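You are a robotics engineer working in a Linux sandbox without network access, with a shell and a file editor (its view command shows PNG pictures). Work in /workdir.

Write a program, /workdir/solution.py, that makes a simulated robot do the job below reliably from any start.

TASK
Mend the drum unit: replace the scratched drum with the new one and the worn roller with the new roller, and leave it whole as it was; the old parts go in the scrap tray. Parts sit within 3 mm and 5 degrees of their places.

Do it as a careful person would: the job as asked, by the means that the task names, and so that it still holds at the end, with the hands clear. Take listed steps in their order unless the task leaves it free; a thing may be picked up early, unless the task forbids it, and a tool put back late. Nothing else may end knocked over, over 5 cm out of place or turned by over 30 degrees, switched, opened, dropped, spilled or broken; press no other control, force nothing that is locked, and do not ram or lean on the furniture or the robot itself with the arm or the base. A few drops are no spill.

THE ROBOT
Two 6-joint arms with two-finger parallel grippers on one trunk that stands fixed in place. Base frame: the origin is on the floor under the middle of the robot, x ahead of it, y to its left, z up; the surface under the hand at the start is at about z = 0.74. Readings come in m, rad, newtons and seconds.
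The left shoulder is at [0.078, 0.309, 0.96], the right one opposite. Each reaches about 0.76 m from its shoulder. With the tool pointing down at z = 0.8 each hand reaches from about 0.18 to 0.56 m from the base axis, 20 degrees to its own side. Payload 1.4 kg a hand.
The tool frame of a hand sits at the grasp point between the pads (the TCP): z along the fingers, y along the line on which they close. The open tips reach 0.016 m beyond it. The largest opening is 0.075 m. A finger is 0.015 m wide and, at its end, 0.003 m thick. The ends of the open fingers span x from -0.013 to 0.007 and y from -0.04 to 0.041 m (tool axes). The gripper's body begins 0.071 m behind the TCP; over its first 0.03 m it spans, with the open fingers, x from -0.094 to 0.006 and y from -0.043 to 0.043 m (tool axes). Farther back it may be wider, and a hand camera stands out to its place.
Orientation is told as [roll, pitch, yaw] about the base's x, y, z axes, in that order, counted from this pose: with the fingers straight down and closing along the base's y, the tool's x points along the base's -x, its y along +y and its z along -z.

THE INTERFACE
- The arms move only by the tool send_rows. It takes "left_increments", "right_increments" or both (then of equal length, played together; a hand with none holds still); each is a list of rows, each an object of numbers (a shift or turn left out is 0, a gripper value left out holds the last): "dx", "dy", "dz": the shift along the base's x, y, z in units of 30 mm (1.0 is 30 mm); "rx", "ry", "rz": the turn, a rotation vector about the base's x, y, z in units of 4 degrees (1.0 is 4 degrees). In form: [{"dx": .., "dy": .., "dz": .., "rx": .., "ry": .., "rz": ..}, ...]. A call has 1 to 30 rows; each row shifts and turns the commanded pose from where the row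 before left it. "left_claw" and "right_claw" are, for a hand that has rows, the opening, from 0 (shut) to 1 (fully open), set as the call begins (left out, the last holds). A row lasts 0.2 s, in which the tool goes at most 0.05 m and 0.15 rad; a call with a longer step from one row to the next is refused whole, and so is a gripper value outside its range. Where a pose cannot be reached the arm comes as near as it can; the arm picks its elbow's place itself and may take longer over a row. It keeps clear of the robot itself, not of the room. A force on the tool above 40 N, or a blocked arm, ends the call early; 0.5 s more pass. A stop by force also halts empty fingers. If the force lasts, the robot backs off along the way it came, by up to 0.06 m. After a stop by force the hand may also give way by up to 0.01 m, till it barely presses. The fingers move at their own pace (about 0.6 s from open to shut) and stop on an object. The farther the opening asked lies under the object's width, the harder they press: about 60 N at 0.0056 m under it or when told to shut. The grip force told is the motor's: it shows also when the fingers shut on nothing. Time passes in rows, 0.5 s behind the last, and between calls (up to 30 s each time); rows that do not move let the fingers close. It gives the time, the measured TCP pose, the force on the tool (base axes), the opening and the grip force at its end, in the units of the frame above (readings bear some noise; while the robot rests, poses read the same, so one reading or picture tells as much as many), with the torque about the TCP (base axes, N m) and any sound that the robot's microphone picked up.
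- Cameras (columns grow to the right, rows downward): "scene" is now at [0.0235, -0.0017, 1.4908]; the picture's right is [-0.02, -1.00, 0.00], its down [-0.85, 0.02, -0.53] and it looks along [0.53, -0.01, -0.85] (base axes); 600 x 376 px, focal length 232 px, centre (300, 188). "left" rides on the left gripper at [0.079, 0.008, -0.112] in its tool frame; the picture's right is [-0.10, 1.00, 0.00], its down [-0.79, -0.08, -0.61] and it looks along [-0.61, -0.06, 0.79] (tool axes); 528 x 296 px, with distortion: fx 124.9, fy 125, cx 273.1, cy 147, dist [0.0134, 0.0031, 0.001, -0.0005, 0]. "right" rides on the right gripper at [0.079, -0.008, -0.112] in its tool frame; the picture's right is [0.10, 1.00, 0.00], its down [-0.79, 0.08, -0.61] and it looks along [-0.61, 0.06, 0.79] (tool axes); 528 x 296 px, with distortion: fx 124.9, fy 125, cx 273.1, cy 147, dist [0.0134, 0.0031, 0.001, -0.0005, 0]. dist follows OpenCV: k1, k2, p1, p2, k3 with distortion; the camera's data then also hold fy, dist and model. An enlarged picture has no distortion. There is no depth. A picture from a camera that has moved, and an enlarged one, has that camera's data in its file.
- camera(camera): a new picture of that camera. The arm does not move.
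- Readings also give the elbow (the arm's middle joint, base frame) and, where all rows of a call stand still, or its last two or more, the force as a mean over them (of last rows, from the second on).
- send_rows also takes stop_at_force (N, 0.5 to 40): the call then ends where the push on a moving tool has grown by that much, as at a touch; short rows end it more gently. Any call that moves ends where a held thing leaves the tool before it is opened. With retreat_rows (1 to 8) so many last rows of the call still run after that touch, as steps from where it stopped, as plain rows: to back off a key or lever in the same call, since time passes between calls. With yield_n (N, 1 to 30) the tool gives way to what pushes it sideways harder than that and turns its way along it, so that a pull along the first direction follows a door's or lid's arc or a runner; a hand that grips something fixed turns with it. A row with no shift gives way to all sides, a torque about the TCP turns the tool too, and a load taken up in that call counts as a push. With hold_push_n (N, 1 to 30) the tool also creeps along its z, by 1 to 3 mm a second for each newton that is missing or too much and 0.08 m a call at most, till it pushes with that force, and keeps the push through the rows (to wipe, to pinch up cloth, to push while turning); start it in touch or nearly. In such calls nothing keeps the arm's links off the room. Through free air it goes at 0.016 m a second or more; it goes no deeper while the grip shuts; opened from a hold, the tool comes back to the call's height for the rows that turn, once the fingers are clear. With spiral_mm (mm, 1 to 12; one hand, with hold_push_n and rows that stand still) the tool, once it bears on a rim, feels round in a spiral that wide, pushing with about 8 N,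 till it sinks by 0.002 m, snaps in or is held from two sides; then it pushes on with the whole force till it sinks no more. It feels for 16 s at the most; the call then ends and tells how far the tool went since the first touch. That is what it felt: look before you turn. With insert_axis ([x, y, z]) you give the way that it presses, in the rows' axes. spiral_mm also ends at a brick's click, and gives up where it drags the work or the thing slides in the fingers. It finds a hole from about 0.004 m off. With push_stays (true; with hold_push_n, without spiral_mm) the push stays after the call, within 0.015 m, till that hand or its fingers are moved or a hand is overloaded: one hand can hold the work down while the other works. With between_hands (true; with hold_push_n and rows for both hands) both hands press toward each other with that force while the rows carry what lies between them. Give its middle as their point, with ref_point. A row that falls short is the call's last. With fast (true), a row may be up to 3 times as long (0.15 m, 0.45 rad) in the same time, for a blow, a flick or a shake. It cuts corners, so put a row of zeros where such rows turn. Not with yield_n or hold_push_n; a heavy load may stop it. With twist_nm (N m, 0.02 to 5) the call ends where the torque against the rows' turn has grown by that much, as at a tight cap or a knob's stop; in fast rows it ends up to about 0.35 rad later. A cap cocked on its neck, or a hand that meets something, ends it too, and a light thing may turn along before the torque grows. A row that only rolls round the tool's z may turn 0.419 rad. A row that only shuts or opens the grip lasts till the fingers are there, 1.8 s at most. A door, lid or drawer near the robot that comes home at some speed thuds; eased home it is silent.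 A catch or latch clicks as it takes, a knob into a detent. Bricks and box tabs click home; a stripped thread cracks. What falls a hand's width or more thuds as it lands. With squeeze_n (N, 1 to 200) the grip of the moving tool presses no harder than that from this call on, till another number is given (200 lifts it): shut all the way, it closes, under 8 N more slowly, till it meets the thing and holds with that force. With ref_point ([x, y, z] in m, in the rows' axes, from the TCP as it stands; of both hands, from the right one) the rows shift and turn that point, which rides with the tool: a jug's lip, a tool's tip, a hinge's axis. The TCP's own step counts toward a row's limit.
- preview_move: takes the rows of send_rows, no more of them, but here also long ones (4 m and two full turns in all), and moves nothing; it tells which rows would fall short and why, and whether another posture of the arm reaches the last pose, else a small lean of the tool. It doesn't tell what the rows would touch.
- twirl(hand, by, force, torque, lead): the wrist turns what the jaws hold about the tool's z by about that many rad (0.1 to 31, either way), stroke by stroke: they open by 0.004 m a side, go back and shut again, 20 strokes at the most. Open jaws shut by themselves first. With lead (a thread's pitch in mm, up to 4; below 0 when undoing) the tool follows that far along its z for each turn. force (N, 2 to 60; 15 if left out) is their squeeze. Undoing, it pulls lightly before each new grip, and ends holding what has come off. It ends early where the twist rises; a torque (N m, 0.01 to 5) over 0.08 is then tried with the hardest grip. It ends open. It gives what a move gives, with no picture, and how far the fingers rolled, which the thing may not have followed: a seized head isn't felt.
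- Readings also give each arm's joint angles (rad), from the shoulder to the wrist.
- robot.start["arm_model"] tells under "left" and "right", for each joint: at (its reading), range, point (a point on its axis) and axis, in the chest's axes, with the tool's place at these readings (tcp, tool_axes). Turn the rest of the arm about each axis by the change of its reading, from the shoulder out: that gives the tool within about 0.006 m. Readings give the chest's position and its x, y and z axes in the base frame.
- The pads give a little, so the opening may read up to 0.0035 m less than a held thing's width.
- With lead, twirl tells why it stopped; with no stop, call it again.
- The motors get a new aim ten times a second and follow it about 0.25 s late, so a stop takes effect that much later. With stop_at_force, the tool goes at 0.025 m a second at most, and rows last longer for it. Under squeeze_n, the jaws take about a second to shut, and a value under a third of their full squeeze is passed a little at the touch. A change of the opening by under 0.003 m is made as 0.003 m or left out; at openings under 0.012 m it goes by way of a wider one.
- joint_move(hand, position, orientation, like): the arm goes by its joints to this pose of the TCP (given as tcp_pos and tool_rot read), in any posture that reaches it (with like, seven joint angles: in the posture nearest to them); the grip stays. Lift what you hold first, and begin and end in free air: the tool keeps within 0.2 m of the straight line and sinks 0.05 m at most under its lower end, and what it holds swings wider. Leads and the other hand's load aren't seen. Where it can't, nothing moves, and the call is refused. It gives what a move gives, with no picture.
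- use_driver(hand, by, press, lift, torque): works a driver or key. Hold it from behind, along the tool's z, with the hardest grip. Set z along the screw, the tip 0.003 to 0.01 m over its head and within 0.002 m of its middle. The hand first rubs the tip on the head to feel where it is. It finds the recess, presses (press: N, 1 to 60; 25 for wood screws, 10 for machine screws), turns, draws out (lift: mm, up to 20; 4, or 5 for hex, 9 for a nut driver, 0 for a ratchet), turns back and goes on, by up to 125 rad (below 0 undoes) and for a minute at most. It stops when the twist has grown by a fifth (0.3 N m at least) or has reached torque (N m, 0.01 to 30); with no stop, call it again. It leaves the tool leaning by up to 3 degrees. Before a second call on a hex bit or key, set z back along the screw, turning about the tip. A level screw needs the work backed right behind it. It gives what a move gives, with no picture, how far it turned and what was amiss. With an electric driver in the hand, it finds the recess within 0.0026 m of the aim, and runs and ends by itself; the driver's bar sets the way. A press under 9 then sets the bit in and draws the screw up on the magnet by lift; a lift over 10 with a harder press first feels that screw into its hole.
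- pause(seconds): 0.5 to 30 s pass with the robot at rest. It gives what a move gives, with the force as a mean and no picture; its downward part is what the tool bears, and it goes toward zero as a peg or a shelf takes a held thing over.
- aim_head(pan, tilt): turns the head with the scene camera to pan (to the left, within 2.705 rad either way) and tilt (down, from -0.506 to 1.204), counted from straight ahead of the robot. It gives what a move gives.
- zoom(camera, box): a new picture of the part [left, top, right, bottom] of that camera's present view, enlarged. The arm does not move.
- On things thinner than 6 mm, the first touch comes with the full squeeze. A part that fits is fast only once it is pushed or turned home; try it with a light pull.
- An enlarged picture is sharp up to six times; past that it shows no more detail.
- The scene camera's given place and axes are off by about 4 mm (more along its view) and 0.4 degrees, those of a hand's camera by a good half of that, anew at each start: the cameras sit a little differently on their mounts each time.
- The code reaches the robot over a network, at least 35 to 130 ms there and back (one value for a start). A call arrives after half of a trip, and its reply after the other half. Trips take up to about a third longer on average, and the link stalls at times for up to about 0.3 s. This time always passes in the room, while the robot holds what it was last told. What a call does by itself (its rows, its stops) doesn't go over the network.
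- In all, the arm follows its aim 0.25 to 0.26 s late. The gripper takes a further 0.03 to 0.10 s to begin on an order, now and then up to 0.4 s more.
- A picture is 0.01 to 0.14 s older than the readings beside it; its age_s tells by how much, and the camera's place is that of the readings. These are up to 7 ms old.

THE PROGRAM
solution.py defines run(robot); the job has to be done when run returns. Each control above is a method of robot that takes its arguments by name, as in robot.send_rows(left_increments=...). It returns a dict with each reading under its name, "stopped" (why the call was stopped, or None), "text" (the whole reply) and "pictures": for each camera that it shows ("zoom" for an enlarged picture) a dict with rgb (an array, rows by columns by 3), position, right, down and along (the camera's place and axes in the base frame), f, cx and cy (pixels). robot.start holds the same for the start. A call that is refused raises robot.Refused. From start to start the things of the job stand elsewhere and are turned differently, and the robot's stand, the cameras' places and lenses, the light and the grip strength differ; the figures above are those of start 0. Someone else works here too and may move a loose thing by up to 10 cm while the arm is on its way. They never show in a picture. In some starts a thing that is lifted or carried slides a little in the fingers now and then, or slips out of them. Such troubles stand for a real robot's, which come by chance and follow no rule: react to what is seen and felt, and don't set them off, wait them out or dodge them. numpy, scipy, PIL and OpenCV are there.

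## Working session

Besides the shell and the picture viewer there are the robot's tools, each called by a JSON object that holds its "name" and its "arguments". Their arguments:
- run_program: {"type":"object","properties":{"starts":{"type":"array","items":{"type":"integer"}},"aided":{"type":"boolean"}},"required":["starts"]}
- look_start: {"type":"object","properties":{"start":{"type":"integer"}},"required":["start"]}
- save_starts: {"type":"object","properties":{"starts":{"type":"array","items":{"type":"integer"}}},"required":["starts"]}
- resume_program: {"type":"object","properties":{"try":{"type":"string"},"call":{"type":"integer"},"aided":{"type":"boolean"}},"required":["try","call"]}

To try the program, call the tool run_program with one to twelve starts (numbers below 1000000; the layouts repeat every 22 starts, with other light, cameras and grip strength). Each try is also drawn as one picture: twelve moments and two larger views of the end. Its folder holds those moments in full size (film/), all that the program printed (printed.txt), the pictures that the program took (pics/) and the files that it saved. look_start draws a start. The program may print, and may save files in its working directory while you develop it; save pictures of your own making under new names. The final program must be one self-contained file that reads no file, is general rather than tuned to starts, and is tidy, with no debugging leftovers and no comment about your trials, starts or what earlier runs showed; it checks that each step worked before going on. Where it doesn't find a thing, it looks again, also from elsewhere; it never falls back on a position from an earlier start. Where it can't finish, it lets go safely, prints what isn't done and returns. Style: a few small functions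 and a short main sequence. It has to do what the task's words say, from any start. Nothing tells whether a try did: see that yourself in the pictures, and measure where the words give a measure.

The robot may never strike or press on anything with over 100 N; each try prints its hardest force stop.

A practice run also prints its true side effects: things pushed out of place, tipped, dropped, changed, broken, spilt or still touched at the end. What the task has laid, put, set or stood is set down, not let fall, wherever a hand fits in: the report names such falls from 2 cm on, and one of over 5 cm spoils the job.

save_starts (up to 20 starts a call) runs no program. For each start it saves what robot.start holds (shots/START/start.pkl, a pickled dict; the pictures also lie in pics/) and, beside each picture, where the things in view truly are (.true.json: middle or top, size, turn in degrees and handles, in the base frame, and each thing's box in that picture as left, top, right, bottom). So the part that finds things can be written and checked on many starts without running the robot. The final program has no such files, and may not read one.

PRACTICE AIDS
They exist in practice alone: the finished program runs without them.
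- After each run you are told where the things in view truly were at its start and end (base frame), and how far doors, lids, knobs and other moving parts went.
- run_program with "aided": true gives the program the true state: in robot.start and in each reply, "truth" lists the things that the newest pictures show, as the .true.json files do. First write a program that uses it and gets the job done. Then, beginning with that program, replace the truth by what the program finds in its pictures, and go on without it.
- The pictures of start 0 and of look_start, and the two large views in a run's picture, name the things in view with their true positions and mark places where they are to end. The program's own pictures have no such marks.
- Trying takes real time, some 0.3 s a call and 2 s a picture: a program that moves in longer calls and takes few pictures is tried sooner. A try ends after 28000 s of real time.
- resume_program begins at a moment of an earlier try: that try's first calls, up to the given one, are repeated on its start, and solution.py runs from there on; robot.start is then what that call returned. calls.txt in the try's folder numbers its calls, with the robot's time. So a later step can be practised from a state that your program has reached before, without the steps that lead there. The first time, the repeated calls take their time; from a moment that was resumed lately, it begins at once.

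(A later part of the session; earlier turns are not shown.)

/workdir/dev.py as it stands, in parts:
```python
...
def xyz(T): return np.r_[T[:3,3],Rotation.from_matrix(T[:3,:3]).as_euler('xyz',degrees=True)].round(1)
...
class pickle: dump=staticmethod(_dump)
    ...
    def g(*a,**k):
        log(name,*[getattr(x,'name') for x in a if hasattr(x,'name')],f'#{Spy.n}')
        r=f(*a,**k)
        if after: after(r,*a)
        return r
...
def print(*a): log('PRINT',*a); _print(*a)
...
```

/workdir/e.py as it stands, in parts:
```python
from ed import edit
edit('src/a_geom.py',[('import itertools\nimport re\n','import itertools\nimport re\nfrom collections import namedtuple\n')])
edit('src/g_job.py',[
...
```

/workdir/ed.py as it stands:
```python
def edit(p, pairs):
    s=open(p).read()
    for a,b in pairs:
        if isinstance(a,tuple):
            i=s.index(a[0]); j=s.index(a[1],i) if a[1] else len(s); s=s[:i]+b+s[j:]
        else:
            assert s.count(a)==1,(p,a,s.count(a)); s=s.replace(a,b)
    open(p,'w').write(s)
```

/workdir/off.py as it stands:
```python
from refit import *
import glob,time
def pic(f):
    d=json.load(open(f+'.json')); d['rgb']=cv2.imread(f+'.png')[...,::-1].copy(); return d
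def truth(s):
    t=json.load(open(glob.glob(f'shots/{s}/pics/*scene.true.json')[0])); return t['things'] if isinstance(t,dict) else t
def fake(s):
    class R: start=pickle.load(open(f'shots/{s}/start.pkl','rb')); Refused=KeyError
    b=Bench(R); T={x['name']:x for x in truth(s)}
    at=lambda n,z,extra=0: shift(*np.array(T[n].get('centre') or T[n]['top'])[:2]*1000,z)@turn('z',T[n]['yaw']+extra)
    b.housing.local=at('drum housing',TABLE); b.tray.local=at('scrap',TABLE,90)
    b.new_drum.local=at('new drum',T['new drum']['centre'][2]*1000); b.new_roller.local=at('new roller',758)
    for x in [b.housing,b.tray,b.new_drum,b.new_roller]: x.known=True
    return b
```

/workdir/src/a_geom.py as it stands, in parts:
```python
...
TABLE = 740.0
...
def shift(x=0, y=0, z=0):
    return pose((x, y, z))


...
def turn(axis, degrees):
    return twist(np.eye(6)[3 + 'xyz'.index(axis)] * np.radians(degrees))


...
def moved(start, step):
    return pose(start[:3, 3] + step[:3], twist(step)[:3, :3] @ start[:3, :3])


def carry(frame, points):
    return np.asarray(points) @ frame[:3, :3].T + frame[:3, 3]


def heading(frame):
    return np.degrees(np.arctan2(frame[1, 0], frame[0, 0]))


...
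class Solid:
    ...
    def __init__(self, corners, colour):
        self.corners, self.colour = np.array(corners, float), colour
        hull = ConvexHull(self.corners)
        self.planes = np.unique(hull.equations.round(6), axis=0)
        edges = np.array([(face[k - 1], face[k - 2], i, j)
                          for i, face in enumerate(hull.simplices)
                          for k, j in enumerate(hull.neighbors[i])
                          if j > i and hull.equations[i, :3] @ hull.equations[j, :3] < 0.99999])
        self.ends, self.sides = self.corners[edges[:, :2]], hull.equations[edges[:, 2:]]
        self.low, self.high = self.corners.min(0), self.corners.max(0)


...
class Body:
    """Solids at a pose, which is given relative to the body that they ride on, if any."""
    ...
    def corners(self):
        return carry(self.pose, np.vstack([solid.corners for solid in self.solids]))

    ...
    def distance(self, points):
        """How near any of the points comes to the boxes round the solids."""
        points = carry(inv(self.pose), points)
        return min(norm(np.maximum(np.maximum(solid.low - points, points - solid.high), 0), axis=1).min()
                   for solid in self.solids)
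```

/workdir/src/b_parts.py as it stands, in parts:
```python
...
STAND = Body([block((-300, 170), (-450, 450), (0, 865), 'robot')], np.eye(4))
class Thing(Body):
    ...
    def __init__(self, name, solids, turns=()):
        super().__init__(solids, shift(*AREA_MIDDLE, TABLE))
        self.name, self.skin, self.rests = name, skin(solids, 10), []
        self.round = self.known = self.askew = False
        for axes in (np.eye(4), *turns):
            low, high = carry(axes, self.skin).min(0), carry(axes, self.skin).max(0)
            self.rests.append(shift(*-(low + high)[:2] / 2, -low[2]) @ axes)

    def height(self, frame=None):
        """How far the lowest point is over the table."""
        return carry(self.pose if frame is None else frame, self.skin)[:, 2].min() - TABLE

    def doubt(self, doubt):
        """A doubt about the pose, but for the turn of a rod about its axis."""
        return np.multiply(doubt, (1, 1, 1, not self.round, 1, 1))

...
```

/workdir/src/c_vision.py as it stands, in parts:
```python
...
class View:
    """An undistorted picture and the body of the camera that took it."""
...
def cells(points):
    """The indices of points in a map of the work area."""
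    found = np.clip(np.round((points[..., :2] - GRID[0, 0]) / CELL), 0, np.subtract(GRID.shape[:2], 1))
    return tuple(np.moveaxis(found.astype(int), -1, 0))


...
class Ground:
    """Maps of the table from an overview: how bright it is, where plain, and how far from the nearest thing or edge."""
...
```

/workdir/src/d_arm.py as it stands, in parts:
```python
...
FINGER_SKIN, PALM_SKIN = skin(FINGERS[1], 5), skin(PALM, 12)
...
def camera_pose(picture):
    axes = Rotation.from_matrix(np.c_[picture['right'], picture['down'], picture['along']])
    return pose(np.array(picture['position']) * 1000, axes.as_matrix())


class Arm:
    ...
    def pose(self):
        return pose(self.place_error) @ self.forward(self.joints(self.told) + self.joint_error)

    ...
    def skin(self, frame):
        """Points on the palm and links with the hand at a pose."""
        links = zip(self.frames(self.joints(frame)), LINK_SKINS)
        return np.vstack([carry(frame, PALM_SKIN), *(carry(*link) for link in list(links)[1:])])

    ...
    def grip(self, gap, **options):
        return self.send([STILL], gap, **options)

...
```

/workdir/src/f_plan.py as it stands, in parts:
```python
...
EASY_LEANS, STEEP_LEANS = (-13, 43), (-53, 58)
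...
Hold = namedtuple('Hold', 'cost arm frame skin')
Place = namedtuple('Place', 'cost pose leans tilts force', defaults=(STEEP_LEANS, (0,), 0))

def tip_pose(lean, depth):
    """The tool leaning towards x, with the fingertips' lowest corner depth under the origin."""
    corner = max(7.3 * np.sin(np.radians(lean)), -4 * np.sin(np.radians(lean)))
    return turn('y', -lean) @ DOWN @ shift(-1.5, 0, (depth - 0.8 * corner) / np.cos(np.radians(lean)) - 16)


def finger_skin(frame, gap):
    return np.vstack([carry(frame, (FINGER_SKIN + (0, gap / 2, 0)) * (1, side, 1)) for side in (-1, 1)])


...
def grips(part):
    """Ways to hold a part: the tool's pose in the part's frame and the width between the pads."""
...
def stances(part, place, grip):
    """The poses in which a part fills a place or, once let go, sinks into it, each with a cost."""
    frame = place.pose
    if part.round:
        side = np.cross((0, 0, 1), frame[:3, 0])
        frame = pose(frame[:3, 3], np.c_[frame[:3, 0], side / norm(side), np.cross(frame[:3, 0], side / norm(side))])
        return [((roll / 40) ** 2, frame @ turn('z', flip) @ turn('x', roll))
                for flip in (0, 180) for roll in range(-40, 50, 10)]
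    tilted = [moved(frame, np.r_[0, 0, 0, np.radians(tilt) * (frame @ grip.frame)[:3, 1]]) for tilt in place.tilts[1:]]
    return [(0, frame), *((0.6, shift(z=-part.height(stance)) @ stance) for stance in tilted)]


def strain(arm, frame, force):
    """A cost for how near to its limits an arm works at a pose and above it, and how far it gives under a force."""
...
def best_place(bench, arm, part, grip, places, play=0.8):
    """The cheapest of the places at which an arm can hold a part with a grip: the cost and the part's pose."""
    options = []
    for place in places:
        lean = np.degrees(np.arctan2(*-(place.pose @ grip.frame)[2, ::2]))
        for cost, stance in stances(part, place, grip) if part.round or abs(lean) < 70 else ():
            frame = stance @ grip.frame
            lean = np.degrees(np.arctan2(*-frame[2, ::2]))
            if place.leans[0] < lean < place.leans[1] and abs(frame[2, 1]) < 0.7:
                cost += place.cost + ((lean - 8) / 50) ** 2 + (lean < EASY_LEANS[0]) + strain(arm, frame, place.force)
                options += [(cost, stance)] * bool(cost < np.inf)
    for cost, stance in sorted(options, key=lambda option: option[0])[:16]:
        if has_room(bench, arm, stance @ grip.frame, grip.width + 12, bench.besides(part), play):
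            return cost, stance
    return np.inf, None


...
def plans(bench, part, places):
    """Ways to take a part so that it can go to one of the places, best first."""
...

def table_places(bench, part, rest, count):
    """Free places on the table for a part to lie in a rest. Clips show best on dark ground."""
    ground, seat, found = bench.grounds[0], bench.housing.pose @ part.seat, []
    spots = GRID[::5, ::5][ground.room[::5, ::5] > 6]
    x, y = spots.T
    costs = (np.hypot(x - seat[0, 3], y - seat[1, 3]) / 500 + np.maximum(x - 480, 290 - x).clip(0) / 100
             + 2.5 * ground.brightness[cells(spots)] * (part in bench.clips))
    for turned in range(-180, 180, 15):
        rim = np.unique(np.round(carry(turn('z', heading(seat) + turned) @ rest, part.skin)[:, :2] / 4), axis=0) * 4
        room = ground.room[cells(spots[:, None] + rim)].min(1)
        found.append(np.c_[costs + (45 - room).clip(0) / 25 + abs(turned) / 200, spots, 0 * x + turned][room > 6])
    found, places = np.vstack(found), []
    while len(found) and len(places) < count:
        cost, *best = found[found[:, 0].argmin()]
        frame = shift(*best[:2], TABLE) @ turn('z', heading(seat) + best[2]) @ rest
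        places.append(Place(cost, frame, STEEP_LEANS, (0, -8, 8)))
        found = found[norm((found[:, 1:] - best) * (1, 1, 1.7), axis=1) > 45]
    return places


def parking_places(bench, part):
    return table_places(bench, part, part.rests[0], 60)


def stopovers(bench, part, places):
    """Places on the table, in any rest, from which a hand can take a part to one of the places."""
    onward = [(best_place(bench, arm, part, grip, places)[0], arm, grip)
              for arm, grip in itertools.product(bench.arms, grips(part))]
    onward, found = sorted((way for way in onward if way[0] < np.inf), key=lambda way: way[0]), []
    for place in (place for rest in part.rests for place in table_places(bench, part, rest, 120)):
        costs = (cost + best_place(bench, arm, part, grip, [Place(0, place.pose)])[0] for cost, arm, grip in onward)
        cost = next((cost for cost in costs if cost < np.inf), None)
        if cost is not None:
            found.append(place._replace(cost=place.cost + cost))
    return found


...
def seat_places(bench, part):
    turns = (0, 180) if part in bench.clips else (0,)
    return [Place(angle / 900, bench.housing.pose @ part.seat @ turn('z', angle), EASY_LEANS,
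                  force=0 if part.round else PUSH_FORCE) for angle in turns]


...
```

```bash
cd /workdir; cat > chains.py <<'E'
from off import *
import sys,re,warnings; warnings.simplefilter('ignore')
from gchain import setup
RUNS={}
for d in sorted(glob.glob('runs/029*')+glob.glob('runs/03[2-9]*')+glob.glob('runs/04*')):
    s=int(d.split('start')[1])
    if s<26 and glob.glob(d+'/pics/006_zoom.png'): RUNS[s%22]=(d,s)
def bench(layout):
    d,s=RUNS[layout]; b=fake(s); P=pic(d+'/pics/006_zoom'); b.scene=Body([],camera_pose(P)); b.grounds=[Ground(View(P,b.scene),b.tray.corners[:,1].min())]
    for a in b.arms: a.hand.local=a.home
    return b
def chain(b,part,rng):
    out=''
    for move in range(7):
        places=seat_places(b,part)
        for depth in range(4):
            P=plans(b,part,places)
            if P: break
            places=stopovers(b,part,places)
        else: return out+' FAIL'
        p=P[0]; _,st=best_place(b,p.arm,part,p.grip,places,play=-1)
        lean=lambda T:np.degrees(np.arctan2(*-(T@p.grip.frame)[2,::2]))
        out+=' %s%d>%d'%(p.arm.name[0],lean(p.stance),lean(st))
        if depth==0: return out+' ok'
        k=int(np.argmax([r[2,:3]@st[2,:3] for r in part.rests])); rest=part.rests[k]; out+='(%d)'%k
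        part.local=shift(*(st@inv(rest))[:2,3]+rng.normal(0,3,2),TABLE)@turn('z',heading(st@inv(rest))+rng.normal(0,2))@rest
    return out+' LONG'
if __name__=='__main__':
  rng=np.random.default_rng(int(sys.argv[3])); t0=time.time(); tally=Counter()
  for layout in list(RUNS)[int(sys.argv[3])%2::2][:int(sys.argv[2])]:
    b=bench(layout); part=b.guard if sys.argv[1]=='g' else b.clips[rng.integers(2)]
    b.guard.known=sys.argv[1]=='g'; part.parent=None; g=b.grounds[0]
    for k,rest in enumerate(part.rests):
        while True:
            part.local=shift(*b.housing.pose[:2,3]+rng.uniform(-180,180,2),TABLE)@turn('z',rng.uniform(0,360))@rest
            if g.room[cells(carry(part.pose,part.skin))].min()>(1 if part is b.guard else 10): break
        at=xyz(part.pose)[:2].astype(int); t=time.time(); r=chain(b,part,rng); tally[k,r.split()[-1]]+=1; print(layout,k,at,r,'%.0fs'%(time.time()-t),flush=True)
  print(sorted(tally.items()))
E
export OMP_NUM_THREADS=1 OPENBLAS_NUM_THREADS=1; (timeout 550 python3 chains.py g 8 0 > hb.txt 2>&1 &); timeout 550 python3 chains.py c 6 1; sleep 5; cat hb.txt
```

```text
11 0 [559  10]  l29>29 ok 0s
11 1 [496  69]  FAIL 50s
11 2 [313 229]  l-11>40 ok 0s
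11 3 [310 266]  l40>0(2) l46>-5 ok 2s
11 4 [286 247]  FAIL 49s
13 0 [289  14]  r5>5 ok 0s
13 1 [304 -16]  r10>10(1) l10>10(1) l10>10(1) l45>-37(0) r10>10 ok 47s
13 2 [326 116]  r-16>35 ok 0s
13 3 [283 -19]  l29>-9(2) r46>-5 ok 3s
13 4 [279 105]  r10>10(4) r45>-37(3) r40>0(2) r41>-10 ok 52s
15 0 [655 -75]  FAIL 66s
15 1 [328  28]  l10>10(1) r45>-37(0) l10>10 ok 19s
15 2 [620  69]  FAIL 62s
15 3 [330  16]  l29>-9(2) l46>-5 ok 3s
15 4 [ 407 -120]  r45>-37(3) l29>-9(2) l45>-5 ok 21s
9 0 [ 565 -148]  r20>20 ok 0s
9 1 [274  59]  l10>10(1) l45>-37(0) l5>5 ok 18s
9 2 [565 138]  l21>21(2) l46>-5 ok 3s
9 3 [ 321 -104]  r29>-9(2) l46>-5 ok 3s
9 4 [279 -65]  r45>-37(3) l29>-9(2) l41>-10 ok 18s
7 0 [624  56]  l40>40 ok 0s
7 1 [322 -71]  l45>-37(0) r10>10 ok 3s
7 2 [559 115]  l40>-10(0) r10>10 ok 3s
7 3 [613 -89]  r29>-9(2) r46>-5 ok 2s
7 4 [368 -71]  r45>-37(3) r29>-9(2) r46>-5 ok 18s
1 0 [272 -27]  l5>5 ok 0s
1 1 [296 229]  l0>0(1) l45>-37(0) l5>5 ok 17s
1 2 [582 182]  l24>24(2) l41>-10 ok 2s
1 3 [545 295]  l10>41(2) l41>-10 ok 2s
1 4 [338 -19]  l10>10(4) l45>-37(3) l29>-9(2) l41>-10 ok 50s
[((0, 'FAIL'), 1), ((0, 'ok'), 5), ((1, 'FAIL'), 1), ((1, 'ok'), 5), ((2, 'FAIL'), 1), ((2, 'ok'), 5), ((3, 'ok'), 6), ((4, 'FAIL'), 1), ((4, 'ok'), 5)]
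10 0 [642 118]  FAIL 9s
10 1 [622 100]  FAIL 9s
10 2 [551 160]  FAIL 9s
10 3 [ 306 -122]  FAIL 9s
12 0 [587 107]  l29>29(0) r20>20 ok 2s
12 1 [644  76]  FAIL 9s
12 2 [621 100]  FAIL 8s
12 3 [613   8]  FAIL 9s
14 0 [ 280 -224]  r10>10 ok 0s
14 1 [ 325 -138]  FAIL 10s
14 2 [ 602 -100]  FAIL 10s
14 3 [329 -66]  FAIL 10s
8 0 [ 339 -229]  r10>10(0) r14>14 ok 4s
8 1 [ 318 -100]  r0>0(1) r40>-42(0) r14>14 ok 10s
8 2 [ 648 -103]  FAIL 31s
8 3 [ 652 -105]  FAIL 30s
3 0 [624   4]  l40>40 ok 0s
3 1 [ 320 -217]  FAIL 13s
3 2 [581 -98]  FAIL 12s
3 3 [288 -48]  FAIL 11s
0 0 [568  -2]  l35>35(0) r5>5 ok 2s
0 1 [ 298 -228]  FAIL 15s
0 2 [564 -33]  r21>21(2) l21>-42(1) r55>-26(0) r10>10 ok 18s
0 3 [ 588 -119]  FAIL 15s
2 0 [312 -96]  l4>5 ok 0s
2 1 [355   6]  l0>0(1) l-49>-41(1) l40>40(1) l55>-26(0) l10>10 ok 21s
2 2 [ 315 -151]  FAIL 14s
2 3 [373 -73]  FAIL 14s
17 0 [511 -59]  r-5>-5 ok 0s
17 1 [ 568 -151]  l40>40(1) r40>40(1) r55>-35(0) r14>14 ok 18s
17 2 [510 -44]  r21>-49(1) l55>-26(0) l10>10 ok 8s
17 3 [551 -67]  FAIL 14s
[((0, 'FAIL'), 1), ((0, 'ok'), 7), ((1, 'FAIL'), 5), ((1, 'ok'), 3), ((2, 'FAIL'), 6), ((2, 'ok'), 2), ((3, 'FAIL'), 8)]
```

```bash
cd /workdir; cat > trans.py <<'E'
from chains import *
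b=bench(14); g=b.guard; arm=b.arms[0]
print(len(grips(g)))
for gr in grips(g):
    row=[]
    for k,rest in enumerate(g.rests):
        T=shift(400,300,TABLE)@rest@gr.frame; lean=np.degrees(np.arctan2(*-T[2,::2]))
        if abs(lean)<75 and abs(T[2,1])<0.7: row.append('%d:%d(z%.0f p%.0f)'%(k,lean,finger_skin(T,gr.width+12)[:,2].min()-TABLE,carry(T,PALM_SKIN)[:,2].min()-TABLE))
    if len(row)>1: print(gr.width,(gr.frame[:3,3]).round(),gr.frame[:3,2].round(2),gr.frame[:3,1].round(),*row)
# lean range over the table
for x in (280,340,400,460,520):
  for y in (100,200,300,400):
    r=[]
    for yaw in range(-90,91,45):
        ok=[l for l in range(-70,75,5) if strain(arm,T:=shift(x,y,TABLE+15)@turn('z',yaw)@tip_pose(l,0),0)<np.inf and STAND.distance(arm.skin(T))>5 and arm.skin(T)[:,2].min()>TABLE+15]
        r.append('%4d..%-3d'%(min(ok),max(ok)) if ok else '    -    ')
    print(x,y,*r)
E
python3 trans.py
```

```text
126
60 [ 0. 12.  9.] [-0.   -0.77 -0.64] [-1.  0.  0.] 0:-50(z25 p9) 1:40(z43 p76)
60 [ 0.  9. 10.] [-0.   -0.57 -0.82] [-1.  0.  0.] 0:-35(z28 p39) 1:55(z41 p33)
60 [ 0.  8. 10.] [-0.   -0.5  -0.87] [-1.  0.  0.] 0:-29(z28 p49) 1:60(z41 p19)
60 [ 0.  7. 11.] [-0.   -0.42 -0.91] [-1.  0.  0.] 0:-25(z28 p59) 1:65(z41 p5)
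60 [ 0.  6. 11.] [-0.   -0.34 -0.94] [-1.  0.  0.] 0:-20(z28 p69) 1:70(z41 p-8)
60 [-0. -3. 13.] [ 0.    0.34 -0.94] [-1.  0.  0.] 0:20(z29 p101) 3:-70(z-34 p-49)
60 [-0. -4. 13.] [ 0.    0.42 -0.91] [-1.  0.  0.] 0:25(z29 p98) 3:-65(z-24 p-40)
60 [-0. -6. 13.] [ 0.    0.5  -0.87] [-1.  0.  0.] 0:29(z29 p88) 3:-60(z-14 p-30)
60 [-0. -7. 13.] [ 0.    0.57 -0.82] [-1.  0.  0.] 0:35(z29 p75) 3:-55(z-4 p-20)
60 [-0. -9. 12.] [ 0.    0.64 -0.77] [-1.  0.  0.] 0:40(z29 p62) 3:-50(z7 p-10)
60 [ -0. -12.   9.] [ 0.    0.77 -0.64] [ 1. -0.  0.] 0:-50(z25 p9) 3:40(z11 p44)
60 [-0. -9. 10.] [ 0.    0.57 -0.82] [ 1. -0.  0.] 0:-35(z28 p39) 3:55(z9 p1)
60 [-0. -8. 10.] [ 0.    0.5  -0.87] [ 1. -0.  0.] 0:-29(z28 p49) 3:60(z9 p-13)
60 [-0. -7. 11.] [ 0.    0.42 -0.91] [ 1. -0.  0.] 0:-25(z28 p59) 3:65(z9 p-27)
60 [-0. -6. 11.] [ 0.    0.34 -0.94] [ 1. -0.  0.] 0:-20(z28 p69) 3:70(z9 p-40)
60 [ 0.  3. 13.] [-0.   -0.34 -0.94] [ 1. -0.  0.] 0:20(z29 p101) 1:-70(z-2 p-17)
60 [ 0.  4. 13.] [-0.   -0.42 -0.91] [ 1. -0.  0.] 0:25(z29 p98) 1:-65(z7 p-8)
60 [ 0.  6. 13.] [-0.   -0.5  -0.87] [ 1. -0.  0.] 0:29(z29 p88) 1:-60(z18 p2)
60 [ 0.  7. 13.] [-0.   -0.57 -0.82] [ 1. -0.  0.] 0:35(z29 p75) 1:-55(z28 p12)
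60 [ 0.  9. 12.] [-0.   -0.64 -0.77] [ 1. -0.  0.] 0:40(z29 p62) 1:-50(z39 p22)
60 [ 0. 12.  2.] [-0. -1. -0.] [ 1. -0.  0.] 1:0(z43 p119) 2:-71(z-45 p-59)
19 [-80.  15. -43.] [-0.   -0.34  0.94] [-1.  0.  0.] 1:-70(z10 p-5) 2:1(z38 p114)
19 [-80.  17. -43.] [-0.   -0.42  0.91] [-1.  0.  0.] 1:-65(z20 p4) 2:6(z38 p113)
19 [-80.  18. -43.] [-0.   -0.5   0.87] [-1.  0.  0.] 1:-60(z30 p14) 2:11(z38 p112)
19 [-80.  20. -42.] [-0.   -0.57  0.82] [-1.  0.  0.] 1:-54(z41 p24) 2:16(z38 p110)
19 [-80.  21. -42.] [-0.   -0.64  0.77] [-1.  0.  0.] 1:-49(z51 p35) 2:21(z38 p108)
19 [-80.   4. -40.] [0.   0.42 0.91] [-1.  0.  0.] 2:-43(z34 p27) 3:65(z-2 p-37)
19 [-80.   5. -41.] [0.   0.34 0.94] [-1.  0.  0.] 2:-38(z34 p37) 3:70(z-2 p-51)
19 [-80.   8. -43.] [0.   0.34 0.94] [ 1. -0.  0.] 2:38(z34 p71) 3:-70(z-45 p-60)
19 [-80.   6. -43.] [0.   0.42 0.91] [ 1. -0.  0.] 2:43(z34 p58) 3:-65(z-35 p-51)
19 [-80.   5. -43.] [0.   0.5  0.87] [ 1. -0.  0.] 2:48(z34 p44) 3:-60(z-25 p-41)
19 [-80.   3. -42.] [0.   0.57 0.82] [ 1. -0.  0.] 2:53(z34 p31) 3:-54(z-14 p-30)
19 [-80.   2. -42.] [0.   0.64 0.77] [ 1. -0.  0.] 2:58(z34 p17) 3:-49(z-4 p-20)
19 [-80.  20. -14.] [-0.   -0.57 -0.82] [ 1. -0.  0.] 0:35(z3 p49) 1:-55(z41 p24)
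19 [-80.  25. -38.] [-0.   -0.77  0.64] [ 1. -0.  0.] 1:40(z56 p89) 2:-31(z37 p54)
19 [-80.  18. -41.] [-0.   -0.34  0.94] [ 1. -0.  0.] 1:70(z53 p4) 2:-1(z37 p110)
19 [ 80.  15. -43.] [-0.   -0.34  0.94] [-1.  0.  0.] 1:-70(z10 p-5) 2:1(z38 p114)
19 [ 80.  17. -43.] [-0.   -0.42  0.91] [-1.  0.  0.] 1:-65(z20 p4) 2:6(z38 p113)
19 [ 80.  18. -43.] [-0.   -0.5   0.87] [-1.  0.  0.] 1:-60(z30 p14) 2:11(z38 p112)
19 [ 80.  20. -42.] [-0.   -0.57  0.82] [-1.  0.  0.] 1:-54(z41 p24) 2:16(z38 p110)
19 [ 80.  21. -42.] [-0.   -0.64  0.77] [-1.  0.  0.] 1:-49(z51 p35) 2:21(z38 p108)
19 [ 80.   4. -40.] [0.   0.42 0.91] [-1.  0.  0.] 2:-43(z34 p27) 3:65(z-2 p-37)
19 [ 80.   5. -41.] [0.   0.34 0.94] [-1.  0.  0.] 2:-38(z34 p37) 3:70(z-2 p-51)
19 [ 80.   8. -43.] [0.   0.34 0.94] [ 1. -0.  0.] 2:38(z34 p71) 3:-70(z-45 p-60)
19 [ 80.   6. -43.] [0.   0.42 0.91] [ 1. -0.  0.] 2:43(z34 p58) 3:-65(z-35 p-51)
19 [ 80.   5. -43.] [0.   0.5  0.87] [ 1. -0.  0.] 2:48(z34 p44) 3:-60(z-25 p-41)
19 [ 80.   3. -42.] [0.   0.57 0.82] [ 1. -0.  0.] 2:53(z34 p31) 3:-54(z-14 p-30)
19 [ 80.   2. -42.] [0.   0.64 0.77] [ 1. -0.  0.] 2:58(z34 p17) 3:-49(z-4 p-20)
19 [ 80.  20. -14.] [-0.   -0.57 -0.82] [ 1. -0.  0.] 0:35(z3 p49) 1:-55(z41 p24)
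19 [ 80.  25. -38.] [-0.   -0.77  0.64] [ 1. -0.  0.] 1:40(z56 p89) 2:-31(z37 p54)
19 [ 80.  18. -41.] [-0.   -0.34  0.94] [ 1. -0.  0.] 1:70(z53 p4) 2:-1(z37 p110)
280 100  -35..50   -25..10   -35..5    -35..10   -35..-30
280 200  -35..50   -35..10   -35..5    -35..10   -35..5  
280 300  -35..35   -35..10   -35..5    -35..10   -35..35 
280 400  -35..5    -35..50   -35..5    -35..10   -35..50 
340 100  -30..50   -20..50   -25..25   -35..50   -35..-20
340 200  -35..50   -30..50   -30..25   -35..50   -35..15 
340 300  -35..35   -35..50   -30..25   -35..50   -35..40 
340 400  -35..15   -35..50   -30..25   -30..50   -35..50 
400 100  -25..50   -10..50   -15..50   -35..50   -35..-10
400 200  -35..50   -20..50   -20..50   -35..50   -35..20 
400 300  -35..40   -30..50   -20..50   -30..50   -35..40 
400 400  -35..20   -35..50   -20..50   -20..50   -35..50 
460 100  -15..50    -5..50    -5..50   -20..50   -35..0  
460 200  -35..50   -10..50   -10..50   -20..50   -35..25 
460 300  -35..45   -15..50   -10..50   -15..50   -35..45 
460 400  -35..25   -20..50   -10..50   -10..50   -35..50 
520 100    5..50    10..50    10..50     5..50   -35..5  
520 200  -20..50     0..50     5..50    -5..50   -35..30 
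520 300  -35..50    -5..50     0..50    -5..50   -35..50 
520 400  -35..30    -5..50     5..50     0..50   -20..50 
```

```bash
cd /workdir; python3 - <<'E'
from ed import edit
edit('src/a_geom.py',[("        self.low, self.high = self.corners.min(0), self.corners.max(0)\n","        self.low, self.high, self.volume = self.corners.min(0), self.corners.max(0), hull.volume\n")])
edit('src/b_parts.py',[
("""            low, high = carry(axes, self.skin).min(0), carry(axes, self.skin).max(0)
            self.rests.append(shift(*-(low + high)[:2] / 2, -low[2]) @ axes)
""","""            low, high = carry(axes, self.skin).min(0), carry(axes, self.skin).max(0)
            self.rests.append(shift(*-(low + high)[:2] / 2, -low[2]) @ axes)
        self.centre = np.average([solid.corners.mean(0) for solid in solids], 0, [solid.volume for solid in solids])
"""),
("""    def doubt(self, doubt):
""","""    def tilts(self, rest):
        \"\"\"Motions that tilt it on its plane, such that it sinks back gently into a rest when let go, each with a cost.\"\"\"
        found = []
        for axis, angle in itertools.product('xy', (-30, -20, -9, 9, 20, 30)):
            turns = [turn(axis, angle * share) for share in (0, 1, 1.4, 1.6)]
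            motions = [shift(z=-carry(turned @ rest, self.skin)[:, 2].min()) @ turned for turned in turns]
            rises = np.diff([carry(motion @ rest, self.centre)[2] for motion in motions])
            if rises.min() > 0 and rises[0] < 14:
                found.append((0.4 + abs(angle) / 40, inv(rest) @ motions[1] @ rest))
        return found

    def doubt(self, doubt):
""")])
edit('src/f_plan.py',[
("defaults=(STEEP_LEANS, (0,), 0))","defaults=(STEEP_LEANS, (), 0))"),
("""    tilted = [moved(frame, np.r_[0, 0, 0, np.radians(tilt) * (frame @ grip.frame)[:3, 1]]) for tilt in place.tilts[1:]]
    return [(0, frame), *((0.6, shift(z=-part.height(stance)) @ stance) for stance in tilted)]
""","""    tilted = [(cost, frame @ tilt) for cost, tilt in place.tilts]
    return [(0, frame), *((cost, stance) for cost, stance in tilted if abs(stance[2] @ grip.frame[:, 1]) < 0.1)]
"""),
("if part.round or abs(lean) < 70 else ()","if part.round or abs(lean) < 90 else ()"),
("def table_places(bench, part, rest, count):","def table_places(bench, part, rest, count, spacing):"),
("    found, places = np.vstack(found), []\n","    found, places, tilts = np.vstack(found), [], [] if part.round else part.tilts(rest)\n"),
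("STEEP_LEANS, (0, -8, 8)))","STEEP_LEANS, tilts))"),
("axis=1) > 45]","axis=1) > spacing]"),
("part.rests[0], 60)","part.rests[0], 60, 45)"),
("table_places(bench, part, rest, 120)","table_places(bench, part, rest, 250, 65)")])
edit('chains.py',[("if g.room[cells(carry(part.pose,part.skin))].min()>(1 if part is b.guard else 10): break","if g.room[cells(carry(part.pose,part.skin))].min()>(1 if part is b.guard else 10) and part.pose[0,3]<585: break")])
E
python3 - <<'E'
from off import *
b=fake(0)
for p in (b.guard,b.clips[0]):
    print(p.name,p.centre)
    for k,r in enumerate(p.rests): print(k,[np.degrees(Rotation.from_matrix((r@t@inv(r))[:3,:3]).as_rotvec())[:2].round().astype(int).tolist() for c,t in p.tilts(r)])
E
export OMP_NUM_THREADS=1 OPENBLAS_NUM_THREADS=1; (timeout 570 python3 chains.py g 8 0 > hb.txt 2>&1 &); timeout 570 python3 chains.py c 5 1; sleep 2; cat hb.txt
```

```text
guard [  0.    -9.27 -11.64]
0 [[-30, 0], [-20, 0], [-9, 0], [9, 0], [20, 0]]
1 [[-20, 0], [-9, 0]]
2 [[-20, 0], [-9, 0], [9, 0], [20, 0], [30, 0]]
3 [[9, 0], [20, 0]]
clip [-0.   0.  -1.9]
0 [[-9, 0], [9, 0], [0, -9], [0, 9]]
1 [[-30, 0], [-20, 0], [-9, 0], [9, 0], [20, 0], [30, 0], [0, -30], [0, -20], [0, -9], [0, 9], [0, 20], [0, 30]]
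2 [[-20, 0], [-9, 0], [0, -9], [0, 9]]
3 [[-30, 0], [-9, 0], [9, 0], [20, 0], [0, -9], [0, 9]]
4 [[-30, 0], [-20, 0], [-9, 0], [9, 0], [20, 0], [30, 0], [0, -20], [0, -9], [0, 9], [0, 20]]
11 0 [559  10]  l29>29 ok 0s
11 1 [496  69]  l14>14(1) l45>-36(0) l5>5 ok 25s
11 2 [310 263]  l46>-5 ok 0s
11 3 [290 246]  l-10>29(2) l-11>40 ok 3s
11 4 [532 128]  l15>15(4) l-29>40(3) l45>6(2) l46>-5 ok 83s
13 0 [289  14]  r5>5 ok 0s
13 1 [304 -16]  l10>10(1) l-29>51(0) r5>5 ok 27s
13 2 [326 116]  r-16>35 ok 0s
13 3 [283 -19]  l29>-9(2) r46>-5 ok 5s
13 4 [279 105]  l-20>40(1) l-29>51(0) r5>5 ok 28s
15 0 [323  29]  r14>14 ok 0s
15 1 [323  16]  r10>10(1) r45>-36(0) r14>14 ok 28s
15 2 [ 407 -122]  r46>-5(0) r14>14 ok 4s
15 3 [373 111]  l-5>34(2) r-36>14 ok 4s
15 4 [386  45]  r5>5(4) r40>-19(1) r45>-36(0) r14>14 ok 88s
9 0 [ 318 -100]  r5>5 ok 0s
9 1 [284 -64]  r0>0(1) r45>-36(0) r10>10 ok 25s
9 2 [ 345 -154]  r0>50(0) r5>5 ok 4s
9 3 [560  16]  l29>29(3) r29>-9(2) r46>-5 ok 25s
9 4 [513  79]  r35>-35(3) r29>-9(2) r46>-5 ok 26s
7 0 [ 301 -155]  l14>14 ok 0s
7 1 [ 300 -135]  l14>14(1) l4>5(1) l-29>51(0) l5>5 ok 55s
7 2 [322  74]  l-11>40 ok 0s
7 3 [346   9]  r-10>29(2) l41>-10(0) l5>5 ok 9s
7 4 [296  82]  l40>-19(1) l-29>51(0) l5>5 ok 28s
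[((0, 'ok'), 5), ((1, 'ok'), 5), ((2, 'ok'), 5), ((3, 'ok'), 5), ((4, 'ok'), 5)]
10 0 [529 130]  l5>5 ok 0s
10 1 [ 332 -128]  FAIL 8s
10 2 [ 337 -109]  FAIL 8s
10 3 [286 126]  FAIL 8s
12 0 [579 105]  l35>35 ok 0s
12 1 [548  45]  r40>-30(0) r14>14 ok 2s
12 2 [ 287 -155]  FAIL 9s
12 3 [289  26]  l0>0(3) l40>-20(0) r14>14 ok 5s
14 0 [ 310 -184]  r10>10 ok 0s
14 1 [ 276 -183]  FAIL 9s
14 2 [ 325 -145]  FAIL 7s
14 3 [330 -35]  FAIL 8s
8 0 [ 298 -217]  r10>10(0) r14>14 ok 3s
8 1 [339 -67]  r40>-30(0) r14>14 ok 2s
8 2 [ 296 -176]  l21>-49(1) r55>-15(0) r14>14 ok 9s
8 3 [ 356 -212]  r0>0(3) l40>-30(0) r14>14 ok 8s
3 0 [341 -86]  r10>10 ok 0s
3 1 [372 -30]  FAIL 10s
3 2 [568 -18]  FAIL 11s
3 3 [569 -18]  FAIL 10s
0 0 [ 312 -205]  r10>10 ok 0s
0 1 [ 339 -130]  FAIL 11s
0 2 [573 -47]  FAIL 10s
0 3 [294 -10]  FAIL 11s
2 0 [557 -29]  r29>9(0) l5>5 ok 2s
2 1 [303 -70]  FAIL 11s
2 2 [565 -16]  FAIL 11s
2 3 [325   4]  FAIL 11s
17 0 [570 -70]  r29>29 ok 0s
17 1 [507 -25]  l55>-15(0) l10>10 ok 2s
17 2 [577 -37]  FAIL 10s
17 3 [526 -46]  FAIL 10s
[((0, 'ok'), 8), ((1, 'FAIL'), 5), ((1, 'ok'), 3), ((2, 'FAIL'), 7), ((2, 'ok'), 1), ((3, 'FAIL'), 6), ((3, 'ok'), 2)]
```

```bash
cd /workdir && wc -l src/*.py && cat src/a_geom.py src/b_parts.py
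```

```text
  138 src/a_geom.py
  111 src/b_parts.py
  281 src/c_vision.py
  240 src/d_arm.py
  243 src/e_bench.py
  209 src/f_plan.py
  295 src/g_job.py
   38 src/z_main.py
 1555 total
"""Mend the drum unit: the new roller and drum go in, the old ones into the scrap tray.

Lengths are in mm and poses are 4 x 4 matrices. In the frame of the housing x runs along
the rods, y towards the hopper and z up.
"""
import functools
import itertools
import re
from collections import Counter, namedtuple

import cv2
import numpy as np
from numpy.linalg import inv, norm
from scipy.spatial import ConvexHull
from scipy.spatial.transform import Rotation

TABLE = 740.0
DOWN = np.diag([-1.0, 1.0, -1.0, 1.0])
AREA_MIDDLE, AREA_EXTENT = (490, 50), (330, 500)


class Trouble(Exception):
    """A step did not go as planned."""


class Missing(Trouble):
    """A thing, or a way to move it, was not found."""


# ---------------------------------------------------------------- poses and shapes

def pose(position=(0, 0, 0), axes=np.eye(3)):
    matrix = np.eye(4)
    matrix[:3, :3], matrix[:3, 3] = axes, position
    return matrix


def shift(x=0, y=0, z=0):
    return pose((x, y, z))


def twist(step):
    """The pose of a shift and a rotation vector."""
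    return pose(step[:3], cv2.Rodrigues(np.array(step[3:], float))[0])


def turn(axis, degrees):
    return twist(np.eye(6)[3 + 'xyz'.index(axis)] * np.radians(degrees))


def between(start, end):
    """The shift and rotation vector, in base axes, that lead from one pose to another."""
    spin = Rotation.from_matrix(end[:3, :3] @ start[:3, :3].T).as_rotvec()
    return np.r_[end[:3, 3] - start[:3, 3], spin]


def moved(start, step):
    return pose(start[:3, 3] + step[:3], twist(step)[:3, :3] @ start[:3, :3])


def carry(frame, points):
    return np.asarray(points) @ frame[:3, :3].T + frame[:3, 3]


def heading(frame):
    return np.degrees(np.arctan2(frame[1, 0], frame[0, 0]))


def level(frame):
    """The same place and heading, lying flat."""
    return pose(frame[:3, 3]) @ turn('z', heading(frame))


class Solid:
    """A convex piece of one colour."""

    def __init__(self, corners, colour):
        self.corners, self.colour = np.array(corners, float), colour
        hull = ConvexHull(self.corners)
        self.planes = np.unique(hull.equations.round(6), axis=0)
        edges = np.array([(face[k - 1], face[k - 2], i, j)
                          for i, face in enumerate(hull.simplices)
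                          for k, j in enumerate(hull.neighbors[i])
                          if j > i and hull.equations[i, :3] @ hull.equations[j, :3] < 0.99999])
        self.ends, self.sides = self.corners[edges[:, :2]], hull.equations[edges[:, 2:]]
        self.low, self.high, self.volume = self.corners.min(0), self.corners.max(0), hull.volume


def block(xs, ys, zs, colour, rounding=0):
    corners = np.array(list(itertools.product(xs, ys, zs)), float)
    ways = np.array(list(itertools.product((0, 1), repeat=3))[1:])
    insets = rounding * (ways / norm(ways, axis=1)[:, None] - 1)
    corners = corners[:, None] + np.sign(corners - corners.mean(0))[:, None] * insets
    return Solid(np.unique(corners.reshape(-1, 3), axis=0), colour)


def rod(xs, radius, colour):
    angles = np.linspace(0, 2 * np.pi, 32 if radius > 5 else 16, endpoint=False)
    return Solid([(x, radius * np.cos(a), radius * np.sin(a)) for x in xs for a in angles], colour)


def both_ends(near, far):
    return (-far, -near), (near, far)


def skin(solids, spacing):
    """Points spread along the edges of solids, one to a cell."""
    points = np.vstack([np.linspace(start, end, int(norm(end - start) / spacing) + 2)
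                        for solid in solids for start, end in solid.ends])
    return points[np.unique(np.round(points / 2), axis=0, return_index=True)[1]]


class Body:
    """Solids at a pose, which is given relative to the body that they ride on, if any."""

    def __init__(self, solids, local, parent=None):
        self.solids, self.local, self.parent = solids, local, parent

    @property
    def pose(self):
        return self.local if self.parent is None else self.parent.pose @ self.local

    @property
    def corners(self):
        return carry(self.pose, np.vstack([solid.corners for solid in self.solids]))

    def rides(self, other):
        return self is other or (self.parent is not None and self.parent.rides(other))

    def attach(self, parent):
        self.local, self.parent = self.pose if parent is None else inv(parent.pose) @ self.pose, parent

    def distance(self, points):
        """How near any of the points comes to the boxes round the solids."""
        points = carry(inv(self.pose), points)
        return min(norm(np.maximum(np.maximum(solid.low - points, points - solid.high), 0), axis=1).min()
                   for solid in self.solids)


# ---------------------------------------------------------------- the things

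HOUSING = [
    block((-139, 139), (-38.5, 39), (0, 8.2), 'black', 1.5),
    block((-125, 125), (9.2, 39), (5, 34.5), 'black', 3),
    block((-30, 30), (18.2, 34.3), (34.4, 34.6), 'white'),
    block((-105, 105), (7.7, 10.2), (27.7, 30.8), 'amber'),
    *[block(xs, (-33, -5), (7, 60), 'black') for xs in both_ends(135, 139)],
    *[block(xs, ys, (7, 60), 'black') for xs in both_ends(119.5, 135) for ys in ((-33, -23.5), (-14.5, -5))],
    *[block(xs, (16.3, 29.5), (34, 45), 'black') for xs in both_ends(66.5, 93.5)]]
GUARD = [
    block((-108, 108), (-47.3, 15.4), (-9, -6.7), 'orange'),
    block((-108, 108), (-47.3, -45), (-33.7, -8), 'orange'),
    block((-108, 108), (7.8, 15.4), (-23.4, -8), 'orange'),
    block((-29, 29), (-7, 7), (-9, 7), 'orange', 2),
    block((-45, 45), (-40.3, -20.2), (-6.8, -6.6), 'white'),
    *[block(xs, (9, 14), (-33.7, -23), 'orange') for xs in both_ends(70.5, 89.5)]]
CLIP = [
    block((-7.1, 7.1), (-12.1, 12.1), (-7.4, 7.4), 'ivory', 2),
    block((-5.5, 5.5), (-3.8, 3.8), (-17.6, -7), 'bone')]
HUBS = [*[rod(xs, 12.1, 'ivory') for xs in both_ends(110, 118)],
        *[rod(xs, 3.75, 'steel') for xs in both_ends(118, 133.5)]]
PINS = [rod(xs, 2.5, 'steel') for xs in both_ends(112, 133.5)]
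TRAY = [
    block((-147, 147), (-52, 52), (0, 4), 'red'),
    *[block(xs, (-50, 50), (2, 32), 'red') for xs in both_ends(147, 149.5)],
    *[block((-145, 145), ys, (4, 32), 'red') for ys in both_ends(52, 55)],
    block((-149.7, -149.5), (-36, 36), (5, 26), 'white')]
STAND = Body([block((-300, 170), (-450, 450), (0, 865), 'robot')], np.eye(4))


class Thing(Body):
    """A thing of the job.

    rests are the poses in which it can lie on a plane, the proper one first. known tells whether
    its pose is known, and askew whether it was last seen lying on other things.
    """

    def __init__(self, name, solids, turns=()):
        super().__init__(solids, shift(*AREA_MIDDLE, TABLE))
        self.name, self.skin, self.rests = name, skin(solids, 10), []
        self.round = self.known = self.askew = False
        for axes in (np.eye(4), *turns):
            low, high = carry(axes, self.skin).min(0), carry(axes, self.skin).max(0)
            self.rests.append(shift(*-(low + high)[:2] / 2, -low[2]) @ axes)
        self.centre = np.average([solid.corners.mean(0) for solid in solids], 0, [solid.volume for solid in solids])

    def height(self, frame=None):
        """How far the lowest point is over the table."""
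        return carry(self.pose if frame is None else frame, self.skin)[:, 2].min() - TABLE

    def tilts(self, rest):
        """Motions that tilt it on its plane, such that it sinks back gently into a rest when let go, each with a cost."""
        found = []
        for axis, angle in itertools.product('xy', (-30, -20, -9, 9, 20, 30)):
            turns = [turn(axis, angle * share) for share in (0, 1, 1.4, 1.6)]
            motions = [shift(z=-carry(turned @ rest, self.skin)[:, 2].min()) @ turned for turned in turns]
            rises = np.diff([carry(motion @ rest, self.centre)[2] for motion in motions])
            if rises.min() > 0 and rises[0] < 14:
                found.append((0.4 + abs(angle) / 40, inv(rest) @ motions[1] @ rest))
        return found

    def doubt(self, doubt):
        """A doubt about the pose, but for the turn of a rod about its axis."""
        return np.multiply(doubt, (1, 1, 1, not self.round, 1, 1))

    def gap_to(self, others):
        return min((other.distance(carry(self.pose, self.skin)) for other in others), default=np.inf)


Site = namedtuple('Site', 'frame width depth')


class Part(Thing):
    """A part of the unit.

    seat is its place in the housing and entry how far it travels into that place. At each of its sites
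    it can be gripped across the site's y, with the fingertips depth beyond the site. Rods lie loose in
    their seats; the other parts snap in, and fast tells whether they have.
    """

    def __init__(self, name, solids, seat, entry, sites, turns=()):
        super().__init__(name, solids, turns)
        self.seat, self.entry, self.sites = seat, entry, sites
        self.round, self.fast = not turns, False

    def lose(self):
        """Forget the pose but for the place on the table under it."""
        self.local, self.parent = shift(z=-self.height()) @ self.pose, None
        self.known = self.fast = False


def guard_part():
    tabs = [Site(shift(x, 11.5, -28) @ turn('z', 90), 19, 3) for x in (-80, 80)]
    return Part('guard', GUARD, shift(0, 11.5, 69), 10, [Site(np.eye(4), 14.2, 4.5), Site(turn('z', 90), 60, 4.5), *tabs],
                [turn('x', angle) for angle in (90, 161.6, -90)])


def clip_part(end):
    return Part('clip', CLIP, shift(128 * end, -19, 67.1), 10.5, [Site(np.eye(4), 24.2, 2), Site(turn('z', 90), 14.2, 2)],
                [turn('y', 90), *(turn('x', angle) for angle in (51, 90, 180))])


def drum_part(name, colour):
    """Rods are gripped off the middle, so that the hand's camera sees their nearer end."""
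    return Part(name, [rod((-110, 110), 12, colour), *HUBS], shift(0, -19, 44), 28, [Site(shift(-38), 24, 9)])


def roller_part(name, colour):
    return Part(name, [rod((-112, 112), 6, colour), *PINS], shift(0, -19, 26), 36.5, [Site(shift(-38), 12, 5)])
```

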